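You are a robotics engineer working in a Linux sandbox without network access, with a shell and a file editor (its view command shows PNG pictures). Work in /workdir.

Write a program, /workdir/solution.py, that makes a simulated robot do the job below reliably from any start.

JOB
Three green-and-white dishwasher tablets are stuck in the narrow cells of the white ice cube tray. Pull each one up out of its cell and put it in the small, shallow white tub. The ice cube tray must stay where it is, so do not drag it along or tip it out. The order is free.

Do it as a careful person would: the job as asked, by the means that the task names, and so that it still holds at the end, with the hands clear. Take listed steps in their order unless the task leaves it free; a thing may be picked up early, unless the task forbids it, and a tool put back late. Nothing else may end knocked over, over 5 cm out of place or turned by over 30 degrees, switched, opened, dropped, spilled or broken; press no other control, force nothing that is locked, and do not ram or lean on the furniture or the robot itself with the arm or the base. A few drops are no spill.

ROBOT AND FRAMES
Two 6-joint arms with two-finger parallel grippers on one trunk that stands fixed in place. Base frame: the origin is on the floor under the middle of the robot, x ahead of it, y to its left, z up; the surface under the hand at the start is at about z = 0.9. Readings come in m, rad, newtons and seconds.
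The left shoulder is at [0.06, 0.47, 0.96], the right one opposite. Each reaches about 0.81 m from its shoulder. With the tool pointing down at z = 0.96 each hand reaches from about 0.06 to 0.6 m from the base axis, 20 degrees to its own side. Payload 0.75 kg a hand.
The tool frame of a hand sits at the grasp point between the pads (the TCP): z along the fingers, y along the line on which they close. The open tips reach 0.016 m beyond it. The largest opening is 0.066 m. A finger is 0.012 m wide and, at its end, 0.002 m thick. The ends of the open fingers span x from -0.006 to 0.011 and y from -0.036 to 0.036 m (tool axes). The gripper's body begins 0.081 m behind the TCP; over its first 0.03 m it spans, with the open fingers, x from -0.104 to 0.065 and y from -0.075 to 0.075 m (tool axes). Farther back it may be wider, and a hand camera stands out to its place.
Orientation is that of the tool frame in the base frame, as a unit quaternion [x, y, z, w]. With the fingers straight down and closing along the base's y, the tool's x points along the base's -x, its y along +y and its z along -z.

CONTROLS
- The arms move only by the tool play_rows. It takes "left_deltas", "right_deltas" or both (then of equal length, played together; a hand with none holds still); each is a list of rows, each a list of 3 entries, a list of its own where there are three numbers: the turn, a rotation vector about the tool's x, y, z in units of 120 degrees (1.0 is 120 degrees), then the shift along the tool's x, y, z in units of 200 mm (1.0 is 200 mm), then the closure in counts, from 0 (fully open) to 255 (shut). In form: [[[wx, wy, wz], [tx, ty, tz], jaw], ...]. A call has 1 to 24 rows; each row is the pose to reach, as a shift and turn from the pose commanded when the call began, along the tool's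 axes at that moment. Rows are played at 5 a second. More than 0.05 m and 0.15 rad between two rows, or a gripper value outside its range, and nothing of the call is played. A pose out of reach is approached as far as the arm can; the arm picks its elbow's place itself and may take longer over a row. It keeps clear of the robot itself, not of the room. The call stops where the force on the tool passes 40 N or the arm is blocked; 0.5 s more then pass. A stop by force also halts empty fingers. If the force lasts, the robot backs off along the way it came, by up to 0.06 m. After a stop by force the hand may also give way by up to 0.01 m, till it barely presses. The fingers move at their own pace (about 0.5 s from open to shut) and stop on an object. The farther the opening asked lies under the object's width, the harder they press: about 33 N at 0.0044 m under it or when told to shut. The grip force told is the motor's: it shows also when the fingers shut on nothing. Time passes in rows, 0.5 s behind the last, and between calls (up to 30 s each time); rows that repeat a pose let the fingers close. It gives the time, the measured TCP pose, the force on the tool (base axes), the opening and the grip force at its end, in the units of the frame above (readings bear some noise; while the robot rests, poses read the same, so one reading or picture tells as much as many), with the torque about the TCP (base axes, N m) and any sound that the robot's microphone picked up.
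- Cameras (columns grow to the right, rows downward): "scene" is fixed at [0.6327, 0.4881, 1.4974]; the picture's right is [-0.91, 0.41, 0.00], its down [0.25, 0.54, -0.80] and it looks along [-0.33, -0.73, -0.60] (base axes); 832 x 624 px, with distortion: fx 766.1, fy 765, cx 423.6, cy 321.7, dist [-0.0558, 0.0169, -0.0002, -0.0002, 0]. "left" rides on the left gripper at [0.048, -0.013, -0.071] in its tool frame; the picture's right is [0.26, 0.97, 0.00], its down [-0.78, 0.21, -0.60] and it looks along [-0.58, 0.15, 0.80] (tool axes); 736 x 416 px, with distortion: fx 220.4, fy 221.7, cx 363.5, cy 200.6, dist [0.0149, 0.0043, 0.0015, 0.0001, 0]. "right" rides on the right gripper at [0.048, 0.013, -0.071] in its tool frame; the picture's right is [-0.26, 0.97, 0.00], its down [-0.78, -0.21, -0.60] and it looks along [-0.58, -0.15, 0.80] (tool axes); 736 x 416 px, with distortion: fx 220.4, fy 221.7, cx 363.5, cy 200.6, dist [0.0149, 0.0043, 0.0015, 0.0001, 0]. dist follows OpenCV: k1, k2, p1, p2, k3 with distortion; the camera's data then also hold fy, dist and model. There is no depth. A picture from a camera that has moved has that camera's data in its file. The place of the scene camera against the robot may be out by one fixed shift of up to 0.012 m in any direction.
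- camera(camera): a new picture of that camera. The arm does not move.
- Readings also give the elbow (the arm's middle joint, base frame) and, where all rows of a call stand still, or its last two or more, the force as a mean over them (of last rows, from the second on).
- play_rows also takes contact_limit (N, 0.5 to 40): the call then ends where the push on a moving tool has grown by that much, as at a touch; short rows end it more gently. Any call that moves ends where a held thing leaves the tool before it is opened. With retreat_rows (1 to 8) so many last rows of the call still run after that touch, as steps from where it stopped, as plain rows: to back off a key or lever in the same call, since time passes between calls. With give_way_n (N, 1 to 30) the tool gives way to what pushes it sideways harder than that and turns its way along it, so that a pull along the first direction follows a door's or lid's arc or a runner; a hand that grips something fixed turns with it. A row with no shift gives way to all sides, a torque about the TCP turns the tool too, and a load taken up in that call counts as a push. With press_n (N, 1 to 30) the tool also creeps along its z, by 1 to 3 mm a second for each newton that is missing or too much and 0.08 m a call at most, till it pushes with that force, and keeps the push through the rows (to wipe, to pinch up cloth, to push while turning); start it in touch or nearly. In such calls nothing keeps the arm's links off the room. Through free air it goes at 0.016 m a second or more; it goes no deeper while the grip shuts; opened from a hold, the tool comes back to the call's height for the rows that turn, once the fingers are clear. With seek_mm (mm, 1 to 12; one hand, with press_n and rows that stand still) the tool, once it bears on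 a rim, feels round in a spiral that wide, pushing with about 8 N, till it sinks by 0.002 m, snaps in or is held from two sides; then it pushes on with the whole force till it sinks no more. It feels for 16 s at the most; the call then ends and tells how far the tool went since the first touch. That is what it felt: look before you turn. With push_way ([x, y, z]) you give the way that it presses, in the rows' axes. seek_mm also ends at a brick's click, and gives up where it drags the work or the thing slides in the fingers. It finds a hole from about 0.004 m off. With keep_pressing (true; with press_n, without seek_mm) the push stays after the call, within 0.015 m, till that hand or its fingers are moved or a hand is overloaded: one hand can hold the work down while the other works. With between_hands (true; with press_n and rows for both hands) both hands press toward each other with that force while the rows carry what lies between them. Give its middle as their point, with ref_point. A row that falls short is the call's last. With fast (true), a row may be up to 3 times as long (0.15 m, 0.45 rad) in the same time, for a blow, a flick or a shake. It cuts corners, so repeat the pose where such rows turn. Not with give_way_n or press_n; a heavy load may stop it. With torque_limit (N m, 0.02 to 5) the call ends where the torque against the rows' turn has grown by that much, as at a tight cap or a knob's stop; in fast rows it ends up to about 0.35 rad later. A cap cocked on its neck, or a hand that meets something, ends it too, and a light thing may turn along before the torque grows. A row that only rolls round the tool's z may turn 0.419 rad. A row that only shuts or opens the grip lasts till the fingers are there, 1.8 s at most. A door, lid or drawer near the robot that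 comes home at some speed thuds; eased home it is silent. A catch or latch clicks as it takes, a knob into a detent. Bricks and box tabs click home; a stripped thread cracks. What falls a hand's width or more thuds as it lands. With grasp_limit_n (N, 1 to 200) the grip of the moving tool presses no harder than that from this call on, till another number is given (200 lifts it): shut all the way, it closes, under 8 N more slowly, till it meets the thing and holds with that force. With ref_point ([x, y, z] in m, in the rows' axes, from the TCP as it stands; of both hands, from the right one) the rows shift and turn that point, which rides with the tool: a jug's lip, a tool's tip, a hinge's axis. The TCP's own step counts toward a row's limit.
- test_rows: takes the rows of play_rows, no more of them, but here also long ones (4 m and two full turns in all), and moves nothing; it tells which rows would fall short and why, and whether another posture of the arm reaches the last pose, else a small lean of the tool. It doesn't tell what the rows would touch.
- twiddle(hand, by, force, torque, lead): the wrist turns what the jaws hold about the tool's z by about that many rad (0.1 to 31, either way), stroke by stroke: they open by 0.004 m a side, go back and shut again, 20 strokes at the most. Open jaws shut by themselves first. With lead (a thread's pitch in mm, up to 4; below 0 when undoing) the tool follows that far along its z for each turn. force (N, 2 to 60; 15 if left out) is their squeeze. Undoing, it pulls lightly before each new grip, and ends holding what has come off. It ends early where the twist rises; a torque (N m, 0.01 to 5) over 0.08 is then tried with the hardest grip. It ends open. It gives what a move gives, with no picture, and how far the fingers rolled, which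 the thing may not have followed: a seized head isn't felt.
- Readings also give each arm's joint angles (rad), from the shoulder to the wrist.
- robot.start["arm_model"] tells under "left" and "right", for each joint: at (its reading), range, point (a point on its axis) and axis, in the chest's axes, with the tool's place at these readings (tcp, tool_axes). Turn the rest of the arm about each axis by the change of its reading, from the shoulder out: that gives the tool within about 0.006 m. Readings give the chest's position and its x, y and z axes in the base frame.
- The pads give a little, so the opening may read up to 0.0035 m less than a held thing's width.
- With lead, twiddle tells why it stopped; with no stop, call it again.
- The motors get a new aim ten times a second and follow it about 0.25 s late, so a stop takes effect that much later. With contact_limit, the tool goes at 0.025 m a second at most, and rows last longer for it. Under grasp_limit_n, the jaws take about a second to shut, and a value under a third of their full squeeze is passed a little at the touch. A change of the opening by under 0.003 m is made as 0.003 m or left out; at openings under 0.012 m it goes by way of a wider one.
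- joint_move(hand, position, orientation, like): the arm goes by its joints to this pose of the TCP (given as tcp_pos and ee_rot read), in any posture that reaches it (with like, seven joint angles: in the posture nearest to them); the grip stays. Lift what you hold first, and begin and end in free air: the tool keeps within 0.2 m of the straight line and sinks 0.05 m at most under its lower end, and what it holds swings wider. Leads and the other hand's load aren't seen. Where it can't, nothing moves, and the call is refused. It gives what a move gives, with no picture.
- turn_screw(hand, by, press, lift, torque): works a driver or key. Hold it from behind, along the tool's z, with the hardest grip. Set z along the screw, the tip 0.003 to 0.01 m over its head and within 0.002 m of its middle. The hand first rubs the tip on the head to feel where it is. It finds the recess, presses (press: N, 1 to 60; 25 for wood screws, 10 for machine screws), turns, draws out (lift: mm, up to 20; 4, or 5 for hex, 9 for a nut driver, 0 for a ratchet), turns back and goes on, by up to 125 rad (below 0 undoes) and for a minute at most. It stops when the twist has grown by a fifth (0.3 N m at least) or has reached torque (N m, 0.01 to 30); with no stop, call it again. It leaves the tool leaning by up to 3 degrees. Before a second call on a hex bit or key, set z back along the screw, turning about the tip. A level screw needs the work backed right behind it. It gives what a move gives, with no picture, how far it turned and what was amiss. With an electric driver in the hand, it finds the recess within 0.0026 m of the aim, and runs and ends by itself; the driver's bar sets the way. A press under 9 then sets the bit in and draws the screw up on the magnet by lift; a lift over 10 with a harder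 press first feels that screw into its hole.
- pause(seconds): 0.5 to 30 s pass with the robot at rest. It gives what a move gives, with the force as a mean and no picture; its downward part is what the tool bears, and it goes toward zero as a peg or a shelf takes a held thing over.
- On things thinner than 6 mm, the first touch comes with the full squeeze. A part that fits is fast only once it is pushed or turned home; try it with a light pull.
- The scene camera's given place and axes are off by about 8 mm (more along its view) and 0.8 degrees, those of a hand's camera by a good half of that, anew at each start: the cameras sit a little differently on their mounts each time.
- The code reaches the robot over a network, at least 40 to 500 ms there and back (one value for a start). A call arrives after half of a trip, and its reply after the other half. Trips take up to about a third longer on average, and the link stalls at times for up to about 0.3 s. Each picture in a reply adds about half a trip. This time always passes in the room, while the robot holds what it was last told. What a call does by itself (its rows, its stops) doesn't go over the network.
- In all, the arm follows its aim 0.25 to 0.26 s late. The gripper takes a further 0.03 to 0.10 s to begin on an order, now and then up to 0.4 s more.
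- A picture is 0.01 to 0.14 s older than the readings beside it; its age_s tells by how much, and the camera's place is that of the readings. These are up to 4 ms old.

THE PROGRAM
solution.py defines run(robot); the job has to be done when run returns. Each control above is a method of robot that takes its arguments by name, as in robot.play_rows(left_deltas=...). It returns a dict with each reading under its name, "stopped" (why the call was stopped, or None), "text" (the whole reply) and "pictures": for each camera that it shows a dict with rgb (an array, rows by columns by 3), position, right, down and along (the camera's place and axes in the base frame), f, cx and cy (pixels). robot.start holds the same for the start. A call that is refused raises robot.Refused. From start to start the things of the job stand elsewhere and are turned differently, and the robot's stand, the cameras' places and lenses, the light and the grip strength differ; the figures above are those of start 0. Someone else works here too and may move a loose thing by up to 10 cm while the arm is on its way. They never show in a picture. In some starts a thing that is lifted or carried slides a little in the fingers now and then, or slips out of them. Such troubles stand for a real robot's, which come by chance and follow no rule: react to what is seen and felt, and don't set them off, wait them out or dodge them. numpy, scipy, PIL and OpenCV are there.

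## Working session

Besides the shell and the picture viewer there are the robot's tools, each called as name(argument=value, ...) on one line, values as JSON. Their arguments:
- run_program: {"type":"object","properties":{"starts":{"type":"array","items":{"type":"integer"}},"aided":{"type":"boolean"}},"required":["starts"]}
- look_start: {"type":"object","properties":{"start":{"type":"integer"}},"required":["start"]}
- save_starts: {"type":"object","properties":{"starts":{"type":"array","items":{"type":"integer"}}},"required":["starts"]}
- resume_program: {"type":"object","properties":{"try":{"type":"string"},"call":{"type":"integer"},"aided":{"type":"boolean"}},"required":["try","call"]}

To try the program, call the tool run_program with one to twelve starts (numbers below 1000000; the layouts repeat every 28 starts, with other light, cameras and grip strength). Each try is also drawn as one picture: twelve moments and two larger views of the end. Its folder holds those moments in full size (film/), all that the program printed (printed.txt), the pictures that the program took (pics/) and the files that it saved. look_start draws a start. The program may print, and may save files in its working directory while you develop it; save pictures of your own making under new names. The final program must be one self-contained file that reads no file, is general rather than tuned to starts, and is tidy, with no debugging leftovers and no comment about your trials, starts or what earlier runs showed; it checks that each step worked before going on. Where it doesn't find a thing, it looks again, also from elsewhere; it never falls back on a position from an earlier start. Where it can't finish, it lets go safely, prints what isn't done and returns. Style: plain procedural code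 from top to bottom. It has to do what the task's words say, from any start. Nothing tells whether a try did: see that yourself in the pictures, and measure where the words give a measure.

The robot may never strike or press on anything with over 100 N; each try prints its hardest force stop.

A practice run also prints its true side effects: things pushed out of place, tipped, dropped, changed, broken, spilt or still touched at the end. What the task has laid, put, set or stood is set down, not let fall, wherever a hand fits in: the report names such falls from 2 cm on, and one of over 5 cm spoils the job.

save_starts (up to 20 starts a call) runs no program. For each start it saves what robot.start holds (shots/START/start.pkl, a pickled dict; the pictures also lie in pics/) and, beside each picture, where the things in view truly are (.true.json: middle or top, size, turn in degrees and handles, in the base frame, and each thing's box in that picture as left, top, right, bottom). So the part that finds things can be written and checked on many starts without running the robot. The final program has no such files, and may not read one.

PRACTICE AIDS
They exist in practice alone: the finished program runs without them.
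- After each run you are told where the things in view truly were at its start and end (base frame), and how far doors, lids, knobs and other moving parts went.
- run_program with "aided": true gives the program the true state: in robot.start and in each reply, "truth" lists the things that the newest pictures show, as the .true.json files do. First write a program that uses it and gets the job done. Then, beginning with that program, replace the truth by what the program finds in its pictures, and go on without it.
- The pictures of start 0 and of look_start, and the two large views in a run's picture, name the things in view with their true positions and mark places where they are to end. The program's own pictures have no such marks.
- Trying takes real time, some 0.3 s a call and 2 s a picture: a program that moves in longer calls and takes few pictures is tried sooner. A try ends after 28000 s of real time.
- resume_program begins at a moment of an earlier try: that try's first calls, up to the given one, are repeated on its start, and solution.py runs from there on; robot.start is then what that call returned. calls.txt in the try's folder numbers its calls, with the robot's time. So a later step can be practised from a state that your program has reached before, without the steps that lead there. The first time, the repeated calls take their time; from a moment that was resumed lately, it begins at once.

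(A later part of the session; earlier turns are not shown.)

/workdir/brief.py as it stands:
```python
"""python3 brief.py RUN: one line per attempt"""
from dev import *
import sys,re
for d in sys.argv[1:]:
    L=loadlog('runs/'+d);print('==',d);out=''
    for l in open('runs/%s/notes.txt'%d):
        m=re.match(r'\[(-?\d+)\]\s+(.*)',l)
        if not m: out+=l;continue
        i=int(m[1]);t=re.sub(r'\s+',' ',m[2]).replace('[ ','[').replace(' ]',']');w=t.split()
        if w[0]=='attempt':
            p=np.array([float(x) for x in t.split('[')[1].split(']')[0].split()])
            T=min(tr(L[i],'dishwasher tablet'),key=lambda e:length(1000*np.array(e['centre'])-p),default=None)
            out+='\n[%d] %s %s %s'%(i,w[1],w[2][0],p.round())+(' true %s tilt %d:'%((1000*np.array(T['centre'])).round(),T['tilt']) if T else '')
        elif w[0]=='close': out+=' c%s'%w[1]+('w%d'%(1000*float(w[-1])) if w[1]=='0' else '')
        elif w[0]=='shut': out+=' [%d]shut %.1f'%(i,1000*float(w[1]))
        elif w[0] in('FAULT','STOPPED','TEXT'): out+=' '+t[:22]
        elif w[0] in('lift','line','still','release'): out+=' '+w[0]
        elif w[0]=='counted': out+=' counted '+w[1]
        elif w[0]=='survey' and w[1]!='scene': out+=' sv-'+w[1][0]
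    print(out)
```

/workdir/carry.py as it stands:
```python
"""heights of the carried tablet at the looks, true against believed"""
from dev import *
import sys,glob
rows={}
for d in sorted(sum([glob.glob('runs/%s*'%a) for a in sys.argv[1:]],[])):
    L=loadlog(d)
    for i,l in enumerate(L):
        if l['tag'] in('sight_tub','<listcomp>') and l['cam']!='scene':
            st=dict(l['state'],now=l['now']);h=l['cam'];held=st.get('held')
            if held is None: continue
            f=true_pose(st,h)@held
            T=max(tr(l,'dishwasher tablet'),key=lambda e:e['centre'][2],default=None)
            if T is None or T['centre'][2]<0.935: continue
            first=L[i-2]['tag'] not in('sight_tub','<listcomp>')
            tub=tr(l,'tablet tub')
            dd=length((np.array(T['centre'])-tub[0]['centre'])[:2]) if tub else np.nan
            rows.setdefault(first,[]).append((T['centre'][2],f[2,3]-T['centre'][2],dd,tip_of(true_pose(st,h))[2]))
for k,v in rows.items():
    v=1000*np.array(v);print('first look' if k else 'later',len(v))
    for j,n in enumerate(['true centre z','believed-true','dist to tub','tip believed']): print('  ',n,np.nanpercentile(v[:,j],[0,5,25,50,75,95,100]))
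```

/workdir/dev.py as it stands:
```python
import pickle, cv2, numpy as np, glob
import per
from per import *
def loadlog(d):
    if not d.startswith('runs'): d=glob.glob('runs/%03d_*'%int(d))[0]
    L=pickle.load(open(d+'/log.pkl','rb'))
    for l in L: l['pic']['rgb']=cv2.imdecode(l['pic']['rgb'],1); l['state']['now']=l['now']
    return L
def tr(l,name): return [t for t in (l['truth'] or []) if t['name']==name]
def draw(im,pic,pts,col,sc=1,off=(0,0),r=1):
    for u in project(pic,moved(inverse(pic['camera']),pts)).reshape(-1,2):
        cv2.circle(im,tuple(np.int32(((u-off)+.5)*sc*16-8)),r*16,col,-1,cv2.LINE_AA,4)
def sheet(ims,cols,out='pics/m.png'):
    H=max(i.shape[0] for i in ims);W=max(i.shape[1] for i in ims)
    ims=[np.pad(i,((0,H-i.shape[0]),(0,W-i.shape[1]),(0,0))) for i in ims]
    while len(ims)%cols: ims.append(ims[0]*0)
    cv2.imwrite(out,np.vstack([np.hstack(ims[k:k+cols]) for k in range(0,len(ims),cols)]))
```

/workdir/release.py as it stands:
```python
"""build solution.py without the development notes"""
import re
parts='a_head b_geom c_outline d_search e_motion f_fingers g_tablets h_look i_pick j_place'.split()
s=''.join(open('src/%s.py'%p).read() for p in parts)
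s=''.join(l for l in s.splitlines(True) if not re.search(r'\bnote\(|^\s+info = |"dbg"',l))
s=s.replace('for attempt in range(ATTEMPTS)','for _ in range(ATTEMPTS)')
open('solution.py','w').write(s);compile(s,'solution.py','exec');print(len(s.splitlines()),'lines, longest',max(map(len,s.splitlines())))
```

run_program(starts=[416,417,418,419,420,421], aided=true)

```text
start 416: the program ran to its end; ended at 340 s after 289 calls; force stops 0; side effects: none; picture: runs/023_start416/film.png
truly, at the start (base frame, m): dishwasher tablet middle [0.357, -0.147, 0.922], turned 41.0 degrees; tablet tub middle [0.563, -0.048, 0.917], turned 156.0 degrees; dishwasher tablet middle [0.384, -0.082, 0.922], turned 41.0 degrees; dishwasher tablet middle [0.412, -0.017, 0.922], turned 38.0 degrees; ice cube tray middle [0.37, -0.07, 0.916], turned 68.0 degrees; egg cup middle [0.37, 0.25, 0.931], turned -90.0 degrees; hob power key middle [0.304, -0.42, 0.906], slid to -0.0 (shut 0.0, open 0.002); hob minus key middle [0.304, -0.46, 0.906], slid to -0.0 (shut 0.0, open 0.002); kettle lid middle [0.628, 0.284, 1.078], turned -104.0 degrees; kettle switch middle [0.64, 0.166, 0.938], turned to -0.0 degrees (shut 0.0, open 14.0); hob plus key middle [0.304, -0.5, 0.906], slid to -0.0 (shut 0.0, open 0.002); kettle middle [0.631, 0.294, 1.039], turned -104.0 degrees; top narrow drawer middle [0.487, -0.034, 0.739], slid to 0.0 (shut 0.0, open 0.4); cream dishwasher programme dial middle [0.257, 0.305, 0.739], turned to 90.0 degrees (shut 0.0, open 135.0)
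truly, at the end (base frame, m): dishwasher tablet middle [0.592, -0.062, 0.922], turned 132.0 degrees; tablet tub middle [0.563, -0.048, 0.917], turned 156.0 degrees; dishwasher tablet middle [0.548, -0.023, 0.922], turned 133.0 degrees; dishwasher tablet middle [0.54, -0.06, 0.922], turned 41.0 degrees; ice cube tray middle [0.371, -0.066, 0.916], turned 68.0 degrees; egg cup middle [0.37, 0.25, 0.931], turned -90.0 degrees; hob power key middle [0.304, -0.42, 0.906], slid to -0.0 (shut 0.0, open 0.002); hob minus key middle [0.304, -0.46, 0.906], slid to -0.0 (shut 0.0, open 0.002); hob plus key middle [0.304, -0.5, 0.906], slid to -0.0 (shut 0.0, open 0.002); cream dishwasher programme dial middle [0.257, 0.305, 0.739], turned to 90.0 degrees (shut 0.0, open 135.0); hob one zone key middle [0.304, -0.56, 0.906], slid to -0.0 (shut 0.0, open 0.002); hob two zone key middle [0.304, -0.6, 0.906], slid to -0.0 (shut 0.0, open 0.002)
truly, parts that move: hob power key slides from 0 (shut) to 2 (open) mm: -0 at the start, -0 to -0 on the way, -0 at the end; hob minus key slides from 0 (shut) to 2 (open) mm: -0 at the start, -0 to -0 on the way, -0 at the end; kettle switch turns from 0 (shut) to 14 (open) degrees: -0 at the start, -0 to -0 on the way, -0 at the end; hob plus key slides from 0 (shut) to 2 (open) mm: -0 at the start, -0 to -0 on the way, -0 at the end; top narrow drawer slides from 0 (shut) to 400 (open) mm: 0 at the start, 0 to 0 on the way, 0 at the end; cream dishwasher programme dial turns from 0 (shut) to 135 (open) degrees: 90 at the start, 90 to 90 on the way, 90 at the end; hob one zone key slides from 0 (shut) to 2 (open) mm: -0 at the start, -0 to -0 on the way, -0 at the end; second narrow drawer slides from 0 (shut) to 400 (open) mm: 0 at the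 start, 0 to 0 on the way, 0 at the end
All three tablets are in the tub.
pics 50 attempts 3 stops 0 cpu 29

start 417: the program ran to its end; ended at 276 s after 272 calls; force stops 1, the hardest at 40 N; side effects: none; picture: runs/023_start417/film.png
truly, at the start (base frame, m): dishwasher tablet middle [0.404, 0.015, 0.922], turned -153.0 degrees; tablet tub middle [0.582, -0.023, 0.917], turned -1.0 degrees; dishwasher tablet middle [0.362, -0.041, 0.922], turned -153.0 degrees; dishwasher tablet middle [0.319, -0.098, 0.922], turned -156.0 degrees; ice cube tray middle [0.373, -0.056, 0.916], turned -127.0 degrees; egg cup middle [0.37, 0.25, 0.931], turned -90.0 degrees; hob power key middle [0.304, -0.42, 0.906], slid to -0.0 (shut 0.0, open 0.002); hob minus key middle [0.304, -0.46, 0.906], slid to -0.0 (shut 0.0, open 0.002); hob plus key middle [0.304, -0.5, 0.906], slid to -0.0 (shut 0.0, open 0.002); kettle lid middle [0.628, 0.284, 1.078], turned -104.0 degrees; kettle switch middle [0.64, 0.166, 0.938], turned to -0.0 degrees (shut 0.0, open 14.0); hob one zone key middle [0.304, -0.56, 0.906], slid to -0.0 (shut 0.0, open 0.002); kettle middle [0.63, 0.294, 1.039], turned -104.0 degrees; saucepan lid middle [0.685, -0.335, 1.021], turned -115.0 degrees; cream dishwasher programme dial middle [0.257, 0.305, 0.739], turned to 90.0 degrees (shut 0.0, open 135.0); hob two zone key middle [0.304, -0.6, 0.906], slid to -0.0 (shut 0.0, open 0.002)
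truly, at the end (base frame, m): dishwasher tablet middle [0.57, -0.038, 0.922], turned -138.0 degrees; tablet tub middle [0.582, -0.023, 0.917], turned -1.0 degrees; dishwasher tablet middle [0.614, -0.03, 0.922], turned 142.0 degrees; dishwasher tablet middle [0.544, -0.023, 0.917], turned -140.0 degrees; ice cube tray middle [0.373, -0.056, 0.916], turned -127.0 degrees; egg cup middle [0.37, 0.25, 0.931], turned -90.0 degrees; hob power key middle [0.304, -0.42, 0.906], slid to -0.0 (shut 0.0, open 0.002); hob minus key middle [0.304, -0.46, 0.906], slid to -0.0 (shut 0.0, open 0.002); cream dishwasher programme dial middle [0.257, 0.305, 0.739], turned to 90.0 degrees (shut 0.0, open 135.0); hob plus key middle [0.304, -0.5, 0.906], slid to -0.0 (shut 0.0, open 0.002); hob one zone key middle [0.304, -0.56, 0.906], slid to -0.0 (shut 0.0, open 0.002)
truly, parts that move: hob power key slides from 0 (shut) to 2 (open) mm: -0 at the start, -0 to -0 on the way, -0 at the end; hob minus key slides from 0 (shut) to 2 (open) mm: -0 at the start, -0 to -0 on the way, -0 at the end; hob plus key slides from 0 (shut) to 2 (open) mm: -0 at the start, -0 to -0 on the way, -0 at the end; kettle switch turns from 0 (shut) to 14 (open) degrees: -0 at the start, -0 to -0 on the way, -0 at the end; hob one zone key slides from 0 (shut) to 2 (open) mm: -0 at the start, -0 to -0 on the way, -0 at the end; cream dishwasher programme dial turns from 0 (shut) to 135 (open) degrees: 90 at the start, 90 to 90 on the way, 90 at the end; hob two zone key slides from 0 (shut) to 2 (open) mm: -0 at the start, -0 to -0 on the way, -0 at the end; top narrow drawer slides from 0 (shut) to 400 (open) mm: 0 at the start, 0 to 0 on the way, 0 at the end
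All three tablets are in the tub.
pics 47 attempts 3 stops 1 cpu 30

start 418: the program ran to its end; ended at 386 s after 307 calls; force stops 0; side effects: none; picture: runs/023_start418/film.png
truly, at the start (base frame, m): dishwasher tablet middle [0.342, -0.066, 0.922], turned 58.0 degrees; tablet tub middle [0.552, 0.118, 0.917], turned 96.0 degrees; dishwasher tablet middle [0.35, 0.004, 0.922], turned 58.0 degrees; dishwasher tablet middle [0.358, 0.074, 0.922], turned 55.0 degrees; ice cube tray middle [0.333, 0.011, 0.916], turned 84.0 degrees; egg cup middle [0.37, 0.3, 0.931], turned -90.0 degrees; hob power key middle [0.304, -0.37, 0.906], slid to -0.0 (shut 0.0, open 0.002); kettle lid middle [0.628, 0.334, 1.078], turned -104.0 degrees; kettle middle [0.63, 0.344, 1.039], turned -104.0 degrees; kettle switch middle [0.64, 0.216, 0.938], turned to -0.0 degrees (shut 0.0, open 14.0); hob minus key middle [0.304, -0.41, 0.906], slid to -0.0 (shut 0.0, open 0.002); hob plus key middle [0.304, -0.45, 0.906], slid to -0.0 (shut 0.0, open 0.002); kettle base middle [0.628, 0.334, 0.911], turned -104.0 degrees; top narrow drawer middle [0.487, 0.017, 0.739], slid to 0.0 (shut 0.0, open 0.4)
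truly, at the end (base frame, m): dishwasher tablet middle [0.539, 0.131, 0.922], turned 58.0 degrees; tablet tub middle [0.552, 0.118, 0.917], turned 96.0 degrees; dishwasher tablet middle [0.569, 0.143, 0.922], turned 58.0 degrees; dishwasher tablet middle [0.546, 0.092, 0.922], turned 57.0 degrees; ice cube tray middle [0.334, 0.014, 0.916], turned 84.0 degrees; hob power key middle [0.304, -0.37, 0.906], slid to -0.0 (shut 0.0, open 0.002); egg cup middle [0.37, 0.3, 0.931], turned -90.0 degrees; hob minus key middle [0.304, -0.41, 0.906], slid to -0.0 (shut 0.0, open 0.002); hob plus key middle [0.304, -0.45, 0.906], slid to -0.0 (shut 0.0, open 0.002); hob one zone key middle [0.304, -0.51, 0.906], slid to -0.0 (shut 0.0, open 0.002); cream dishwasher programme dial middle [0.257, 0.355, 0.739], turned to 90.0 degrees (shut 0.0, open 135.0); hob two zone key middle [0.304, -0.55, 0.906], slid to -0.0 (shut 0.0, open 0.002)
truly, parts that move: hob power key slides from 0 (shut) to 2 (open) mm: -0 at the start, -0 to -0 on the way, -0 at the end; kettle switch turns from 0 (shut) to 14 (open) degrees: -0 at the start, -0 to -0 on the way, -0 at the end; hob minus key slides from 0 (shut) to 2 (open) mm: -0 at the start, -0 to -0 on the way, -0 at the end; hob plus key slides from 0 (shut) to 2 (open) mm: -0 at the start, -0 to -0 on the way, -0 at the end; top narrow drawer slides from 0 (shut) to 400 (open) mm: 0 at the start, 0 to 0 on the way, 0 at the end; hob one zone key slides from 0 (shut) to 2 (open) mm: -0 at the start, -0 to -0 on the way, -0 at the end; hob two zone key slides from 0 (shut) to 2 (open) mm: -0 at the start, -0 to -0 on the way, -0 at the end; cream dishwasher programme dial turns from 0 (shut) to 135 (open) degrees: 90 at the start, 90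 to 90 on the way, 90 at the end
All three tablets are in the tub.
pics 53 attempts 4 stops 0 cpu 31

start 419: the program ran to its end; ended at 273 s after 289 calls; force stops 0; side effects: none; picture: runs/023_start419/film.png
truly, at the start (base frame, m): dishwasher tablet middle [0.33, 0.083, 0.922], turned -120.0 degrees; tablet tub middle [0.526, -0.047, 0.917], turned -84.0 degrees; dishwasher tablet middle [0.326, 0.013, 0.922], turned -120.0 degrees; dishwasher tablet middle [0.321, -0.058, 0.922], turned -123.0 degrees; ice cube tray middle [0.343, 0.006, 0.916], turned -93.0 degrees; egg cup middle [0.37, 0.25, 0.931], turned -90.0 degrees; hob power key middle [0.304, -0.42, 0.906], slid to -0.0 (shut 0.0, open 0.002); kettle lid middle [0.628, 0.284, 1.078], turned -104.0 degrees; kettle middle [0.631, 0.294, 1.039], turned -104.0 degrees; hob minus key middle [0.304, -0.46, 0.906], slid to -0.0 (shut 0.0, open 0.002); cream dishwasher programme dial middle [0.257, 0.305, 0.739], turned to 90.0 degrees (shut 0.0, open 135.0); kettle switch middle [0.64, 0.166, 0.938], turned to -0.0 degrees (shut 0.0, open 14.0); top narrow drawer middle [0.487, -0.034, 0.739], slid to 0.0 (shut 0.0, open 0.4)
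truly, at the end (base frame, m): dishwasher tablet middle [0.5, -0.044, 0.917], turned 133.0 degrees; tablet tub middle [0.526, -0.047, 0.917], turned -84.0 degrees; dishwasher tablet middle [0.547, -0.071, 0.922], turned -46.0 degrees; dishwasher tablet middle [0.524, -0.01, 0.922], turned -47.0 degrees; ice cube tray middle [0.34, 0.002, 0.916], turned -93.0 degrees; egg cup middle [0.37, 0.25, 0.931], turned -90.0 degrees; hob power key middle [0.304, -0.42, 0.906], slid to -0.0 (shut 0.0, open 0.002); hob minus key middle [0.304, -0.46, 0.906], slid to -0.0 (shut 0.0, open 0.002); hob plus key middle [0.304, -0.5, 0.906], slid to -0.0 (shut 0.0, open 0.002); cream dishwasher programme dial middle [0.257, 0.305, 0.739], turned to 90.0 degrees (shut 0.0, open 135.0); hob one zone key middle [0.304, -0.56, 0.906], slid to -0.0 (shut 0.0, open 0.002)
truly, parts that move: hob power key slides from 0 (shut) to 2 (open) mm: -0 at the start, -0 to -0 on the way, -0 at the end; hob minus key slides from 0 (shut) to 2 (open) mm: -0 at the start, -0 to -0 on the way, -0 at the end; cream dishwasher programme dial turns from 0 (shut) to 135 (open) degrees: 90 at the start, 90 to 90 on the way, 90 at the end; kettle switch turns from 0 (shut) to 14 (open) degrees: -0 at the start, -0 to -0 on the way, -0 at the end; top narrow drawer slides from 0 (shut) to 400 (open) mm: 0 at the start, 0 to 0 on the way, 0 at the end; hob plus key slides from 0 (shut) to 2 (open) mm: -0 at the start, -0 to -0 on the way, -0 at the end; hob one zone key slides from 0 (shut) to 2 (open) mm: -0 at the start, -0 to -0 on the way, -0 at the end; second narrow drawer slides from 0 (shut) to 400 (open) mm: 0 at the start, 0 to 0 on the way, 0 at the end
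All three tablets are in the tub.
pics 50 attempts 3 stops 0 cpu 34

start 420: the program ran to its end; ended at 298 s after 297 calls; force stops 0; side effects: none; picture: runs/023_start420/film.png
truly, at the start (base frame, m): dishwasher tablet middle [0.367, -0.041, 0.922], turned -103.0 degrees; tablet tub middle [0.542, 0.056, 0.917], turned -7.0 degrees; dishwasher tablet middle [0.334, -0.103, 0.922], turned -103.0 degrees; dishwasher tablet middle [0.3, -0.165, 0.922], turned -68.0 degrees; ice cube tray middle [0.347, -0.116, 0.916], turned -118.0 degrees; egg cup middle [0.37, 0.25, 0.931], turned -90.0 degrees; hob power key middle [0.304, -0.42, 0.906], slid to -0.0 (shut 0.0, open 0.002); kettle lid middle [0.628, 0.284, 1.078], turned -104.0 degrees; kettle middle [0.631, 0.294, 1.039], turned -104.0 degrees; hob minus key middle [0.304, -0.46, 0.906], slid to -0.0 (shut 0.0, open 0.002); hob plus key middle [0.304, -0.5, 0.906], slid to -0.0 (shut 0.0, open 0.002)
truly, at the end (base frame, m): dishwasher tablet middle [0.511, 0.05, 0.917], turned -133.0 degrees; tablet tub middle [0.542, 0.056, 0.917], turned -7.0 degrees; dishwasher tablet middle [0.557, 0.034, 0.917], turned -132.0 degrees; dishwasher tablet middle [0.529, 0.037, 0.917], turned -134.0 degrees; ice cube tray middle [0.347, -0.117, 0.916], turned -118.0 degrees; egg cup middle [0.37, 0.25, 0.931], turned -90.0 degrees; hob power key middle [0.304, -0.42, 0.906], slid to -0.0 (shut 0.0, open 0.002); cream dishwasher programme dial middle [0.257, 0.305, 0.739], turned to 90.0 degrees (shut 0.0, open 135.0); cream dishwasher start button middle [0.264, 0.411, 0.741], slid to -0.0 (shut 0.0, open 0.002)
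truly, parts that move: hob power key slides from 0 (shut) to 2 (open) mm: -0 at the start, -0 to -0 on the way, -0 at the end; hob minus key slides from 0 (shut) to 2 (open) mm: -0 at the start, -0 to -0 on the way, -0 at the end; hob plus key slides from 0 (shut) to 2 (open) mm: -0 at the start, -0 to -0 on the way, -0 at the end; hob one zone key slides from 0 (shut) to 2 (open) mm: -0 at the start, -0 to -0 on the way, -0 at the end; cream dishwasher programme dial turns from 0 (shut) to 135 (open) degrees: 90 at the start, 90 to 90 on the way, 90 at the end; cream dishwasher start button slides from 0 (shut) to 2 (open) mm: -0 at the start, -0 to -0 on the way, -0 at the end; top narrow drawer slides from 0 (shut) to 400 (open) mm: 0 at the start, 0 to 0 on the way, 0 at the end; kettle switch turns from 0 (shut) to 14 (open) degrees: -0 at the start, -0 to -0 on the way, -0 at the end
All three tablets are in the tub.
pics 47 attempts 3 stops 0 cpu 32

start 421: the program ran to its end; ended at 329 s after 294 calls; force stops 0; side effects: none; picture: runs/023_start421/film.png
truly, at the start (base frame, m): dishwasher tablet middle [0.424, -0.157, 0.922], turned 82.0 degrees; tablet tub middle [0.581, -0.115, 0.917], turned 42.0 degrees; dishwasher tablet middle [0.402, -0.091, 0.922], turned 82.0 degrees; dishwasher tablet middle [0.38, -0.023, 0.922], turned 79.0 degrees; ice cube tray middle [0.383, -0.091, 0.916], turned 108.0 degrees; egg cup middle [0.37, 0.25, 0.931], turned -90.0 degrees; hob power key middle [0.304, -0.42, 0.906], slid to -0.0 (shut 0.0, open 0.002); hob minus key middle [0.304, -0.46, 0.906], slid to -0.0 (shut 0.0, open 0.002); hob plus key middle [0.304, -0.5, 0.906], slid to -0.0 (shut 0.0, open 0.002); kettle switch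 middle [0.64, 0.166, 0.938], turned to -0.0 degrees (shut 0.0, open 14.0); kettle lid middle [0.628, 0.284, 1.078], turned -104.0 degrees; hob one zone key middle [0.304, -0.56, 0.906], slid to -0.0 (shut 0.0, open 0.002); kettle middle [0.63, 0.294, 1.039], turned -104.0 degrees; top narrow drawer middle [0.487, -0.034, 0.739], slid to 0.0 (shut 0.0, open 0.4); saucepan lid middle [0.685, -0.335, 1.021], turned -115.0 degrees
truly, at the end (base frame, m): dishwasher tablet middle [0.626, -0.107, 0.922], turned 153.0 degrees; tablet tub middle [0.581, -0.115, 0.917], turned 42.0 degrees; dishwasher tablet middle [0.559, -0.11, 0.922], turned 119.0 degrees; dishwasher tablet middle [0.579, -0.145, 0.922], turned 119.0 degrees; ice cube tray middle [0.381, -0.089, 0.916], turned 108.0 degrees; egg cup middle [0.37, 0.25, 0.931], turned -90.0 degrees; hob power key middle [0.304, -0.42, 0.906], slid to -0.0 (shut 0.0, open 0.002); hob minus key middle [0.304, -0.46, 0.906], slid to -0.0 (shut 0.0, open 0.002); hob plus key middle [0.304, -0.5, 0.906], slid to -0.0 (shut 0.0, open 0.002); cream dishwasher programme dial middle [0.257, 0.305, 0.739], turned to 90.0 degrees (shut 0.0, open 135.0); hob one zone key middle [0.304, -0.56, 0.906], slid to -0.0 (shut 0.0, open 0.002)
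truly, parts that move: hob power key slides from 0 (shut) to 2 (open) mm: -0 at the start, -0 to -0 on the way, -0 at the end; hob minus key slides from 0 (shut) to 2 (open) mm: -0 at the start, -0 to -0 on the way, -0 at the end; hob plus key slides from 0 (shut) to 2 (open) mm: -0 at the start, -0 to -0 on the way, -0 at the end; kettle switch turns from 0 (shut) to 14 (open) degrees: -0 at the start, -0 to -0 on the way, -0 at the end; hob one zone key slides from 0 (shut) to 2 (open) mm: -0 at the start, -0 to -0 on the way, -0 at the end; top narrow drawer slides from 0 (shut) to 400 (open) mm: 0 at the start, 0 to 0 on the way, 0 at the end; second narrow drawer slides from 0 (shut) to 400 (open) mm: 0 at the start, 0 to 0 on the way, 0 at the end; cream dishwasher programme dial turns from 0 (shut) to 135 (open) degrees: 90 at the start, 90 to 90 on the way, 90 at the end
All three tablets are in the tub.
pics 51 attempts 3 stops 0 cpu 33
```

```bash
cd /workdir && python3 brief.py 023_start416 023_start417 023_start418 023_start419 023_start420 023_start421; grep -n "STOPPED" runs/023_start417/notes.txt | cut -c1-140; python3 carry.py 022; tail -2 solution.py
```

```text
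== 023_start416

[0] 0 r [379. -66. 922.] true [384. -82. 922.] tilt 90: FAULT tray 61 8.44 c0w15 c1 c2 c3 [5]shut 14.0 lift FAULT tub 49.1 -4.82 release release line still counted 1
[17] 1 r [ 352. -130.  922.] true [ 358. -146.  922.] tilt 90: FAULT tray 33.3 19.3 c0w15 c1 c2 c3 c4 [22]shut 14.3 lift release line still counted 2
[30] 2 l [406.  -0. 922.] true [412. -16. 922.] tilt 90: c0w15 c1 c2 c3 [37]shut 14.0 lift FAULT tub 46.8 -17.6 release release line still counted 3
== 023_start417

[0] 0 r [370. -51. 922.] true [362. -41. 922.] tilt 90: FAULT tray 61.7 19.4 c0w15 c1 c2 c3 [5]shut 14.2 lift FAULT tub 89.4 -14.6 release release line still counted 1
[17] 1 r [370. -51. 922.] true [362. -41. 922.] tilt 90: FAULT tray 40.8 -19.1 c0w15 c1 c2 c3 c4 [22]shut 14.2 lift release line still counted 2
[30] 2 r [411.   5. 922.] true [404.  15. 922.] tilt 90: c0w26 c1 c2 c3 [34]shut 25.4 lift FAULT tub 30.2 5.1 release STOPPED call 231 stopp release line still counted 3
== 023_start418

[0] 0 l [368.  75. 922.] true [358.  74. 922.] tilt 90: FAULT tray 92.1 -9.97
[7] 1 l [360.   5. 922.] true [350.   4. 922.] tilt 90: c0w15 c1 c2 c3 [11]shut 14.2 lift FAULT tub 77 -5.89 release release line still counted 1
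[23] 2 l [369.  80. 922.] true [359.  78. 922.] tilt 90: FAULT tray 58.5 17.6 c0w15 c1 c2 c3 c4 [28]shut 14.2 lift release line still counted 2
[36] 3 l [353. -62. 922.] true [343. -63. 922.] tilt 90: c0w15 c1 c2 c3 [40]shut 14.2 lift FAULT tub 78.1 -11.7 release release line still counted 3
== 023_start419

[0] 0 r [323.  16. 922.] true [326.  13. 922.] tilt 90: FAULT tray 41.8 19.9 c0w15 c1 c2 c3 [5]shut 13.9 lift FAULT tub 46.7 8.94 release release line still counted 1
[19] 1 r [319. -59. 922.] true [320. -62. 922.] tilt 90: FAULT tray 72.7 -11.6 c0w15 c1 c2 c3 c4 [24]shut 13.9 lift release line still counted 2
[32] 2 l [324.  75. 922.] true [327.  72. 922.] tilt 90: c0w15 c1 c2 c3 [37]shut 14.2 lift FAULT tub 57.7 -1.48 release release line still counted 2
== 023_start420

[0] 0 r [360. -32. 922.] true [367. -41. 922.] tilt 90: FAULT tray 88.5 8.81 c0w15 c1 c2 c3 [5]shut 14.0 lift FAULT tub 32.6 10.1 release release line still counted 1
[17] 1 r [328. -95. 922.] true [ 334. -103.  922.] tilt 90: FAULT tray 49.6 -12.2 c0w15 c1 c2 c3 c4 [22]shut 14.0 lift release line still counted 2
[30] 2 r [ 295. -157.  922.] true [ 300. -165.  922.] tilt 90: c0w15 c1 c2 c3 [34]shut 14.0 lift FAULT tub 68.6 17.3 release release line still counted 3
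== 023_start421

[0] 0 r [394. -12. 922.] true [380. -23. 922.] tilt 90: FAULT tray 33.4 -9.7 c0w15 c1 c2 c3 [5]shut 14.2 lift FAULT tub 68 -6.25 release release line still counted 1
[21] 1 r [417. -80. 922.] true [402. -91. 922.] tilt 90: FAULT tray 34.1 0.141 c0w15 c1 c2 c3 c4 [26]shut 14.1 lift release line still counted 2
[34] 2 r [ 440. -146.  922.] true [ 424. -157.  922.] tilt 90: c0w15 c1 c2 c3 [38]shut 14.1 lift FAULT tub 85.9 17.5 release release line still counted 3
285:[39] STOPPED call 231 stopped in row 1 (right hand): the force on the tool passed its limit at 40 N (the readings are from after the sto
first look 24
   true centre z [972.  973.1 978.  983.  988.2 995.7 996. ]
   believed-true [-3.3 -2.3  0.2  2.3  3.2  4.1  5.4]
   dist to tub [52.6 53.2 55.1 58.5 60.4 63.1 67.9]
   tip believed [ 985.9  986.5  991.3  995.7 1000.3 1007.3 1007.8]
later 25
   true centre z [ 969.   970.   972.   975.   977.  1002.2 1010. ]
   believed-true [-1.  -0.3  0.6  2.2  4.9  8.6 11.3]
   dist to tub [12.8 15.6 19.3 23.8 27.8 31.6 31.8]
   tip believed [ 977.7  982.5  985.4  987.1  991.6 1013.8 1023. ]
    if FAULT["release"] in (1, 4): _jolt(state, "tub")
    return _release(state, hand, held, in_tub)
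```

```bash
cd /workdir && cp -r src src_023 && python3 release.py && awk 'length>120{print FILENAME":"FNR": "length": "$0}' solution.py; python3 - <<'EOF'
import ast,re
s=open('/workdir/solution.py').read();t=ast.parse(s)
names=[n.id for n in ast.walk(t) if isinstance(n,ast.Name) and isinstance(n.ctx,ast.Load)]
top=[n.name for n in t.body if isinstance(n,ast.FunctionDef)]+[x.id for n in t.body if isinstance(n,ast.Assign) for x in ast.walk(n.targets[0]) if isinstance(x,ast.Name)]
print('unused top',[n for n in top if n not in names])
for f in t.body:
    if isinstance(f,ast.FunctionDef):
        st={n.id for n in ast.walk(f) if isinstance(n,ast.Name) and isinstance(n.ctx,ast.Store)}|{a.arg for a in f.args.args}
        ld={n.id for n in ast.walk(f) if isinstance(n,ast.Name) and isinstance(n.ctx,ast.Load)}
        if st-ld-{'_'}: print(f.name,'unused',st-ld-{'_'})
        if st&set(top): print(f.name,'shadows',st&set(top))
EOF
```

```text
1097 lines, longest 135
solution.py:521: 134:     inner, outer = (sample(picture["tints"], project(picture, frames[:, None, :3, 3] + points @ frames[:, :3, :3].transpose(0, 2, 1)))
solution.py:747: 122:         seen = [locate(state, picture, name, (0.05, WORK_RADIUS) if name in state else (WORK_RADIUS,)) for name in THINGS]
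solution.py:762: 122:     fingers = [np.column_stack([x * (TIP_HALF_WIDTH + slope * back), y * (opening / 2 + 0.002 + 0.43 * back), TIP - back])
solution.py:771: 124:     wall = np.maximum(np.abs(room_in(state["tub"], TUB_HALF, TUB_CORNER, points) - 0.003) - 0.003, points[..., 2] - TUB_TOP)
solution.py:962: 125:             merit = (np.minimum(room, wanted) + 0.6 * np.minimum(apart, 0.016) + 1.5 * np.minimum(free, 0.008) + 0.15 * aside
solution.py:1080: 129:     state = {"robot": robot, "now": robot.start, "put": [], "let_go": [], "in_tub": [], "counted": 0, "mount": {}, "seen_by": {},
solution.py:1081: 135:              "visited": [], "tried": [], "scene_error": pose(), "jaw": dict.fromkeys(SIDES, 0), "mount_share": dict.fromkeys(SIDES, 0),
solution.py:1087: 122:         efforts = [(effort(state, hand, tablet), number, hand) for number, tablet in enumerate(tablets) for hand in SIDES]
unused top ['run']
```

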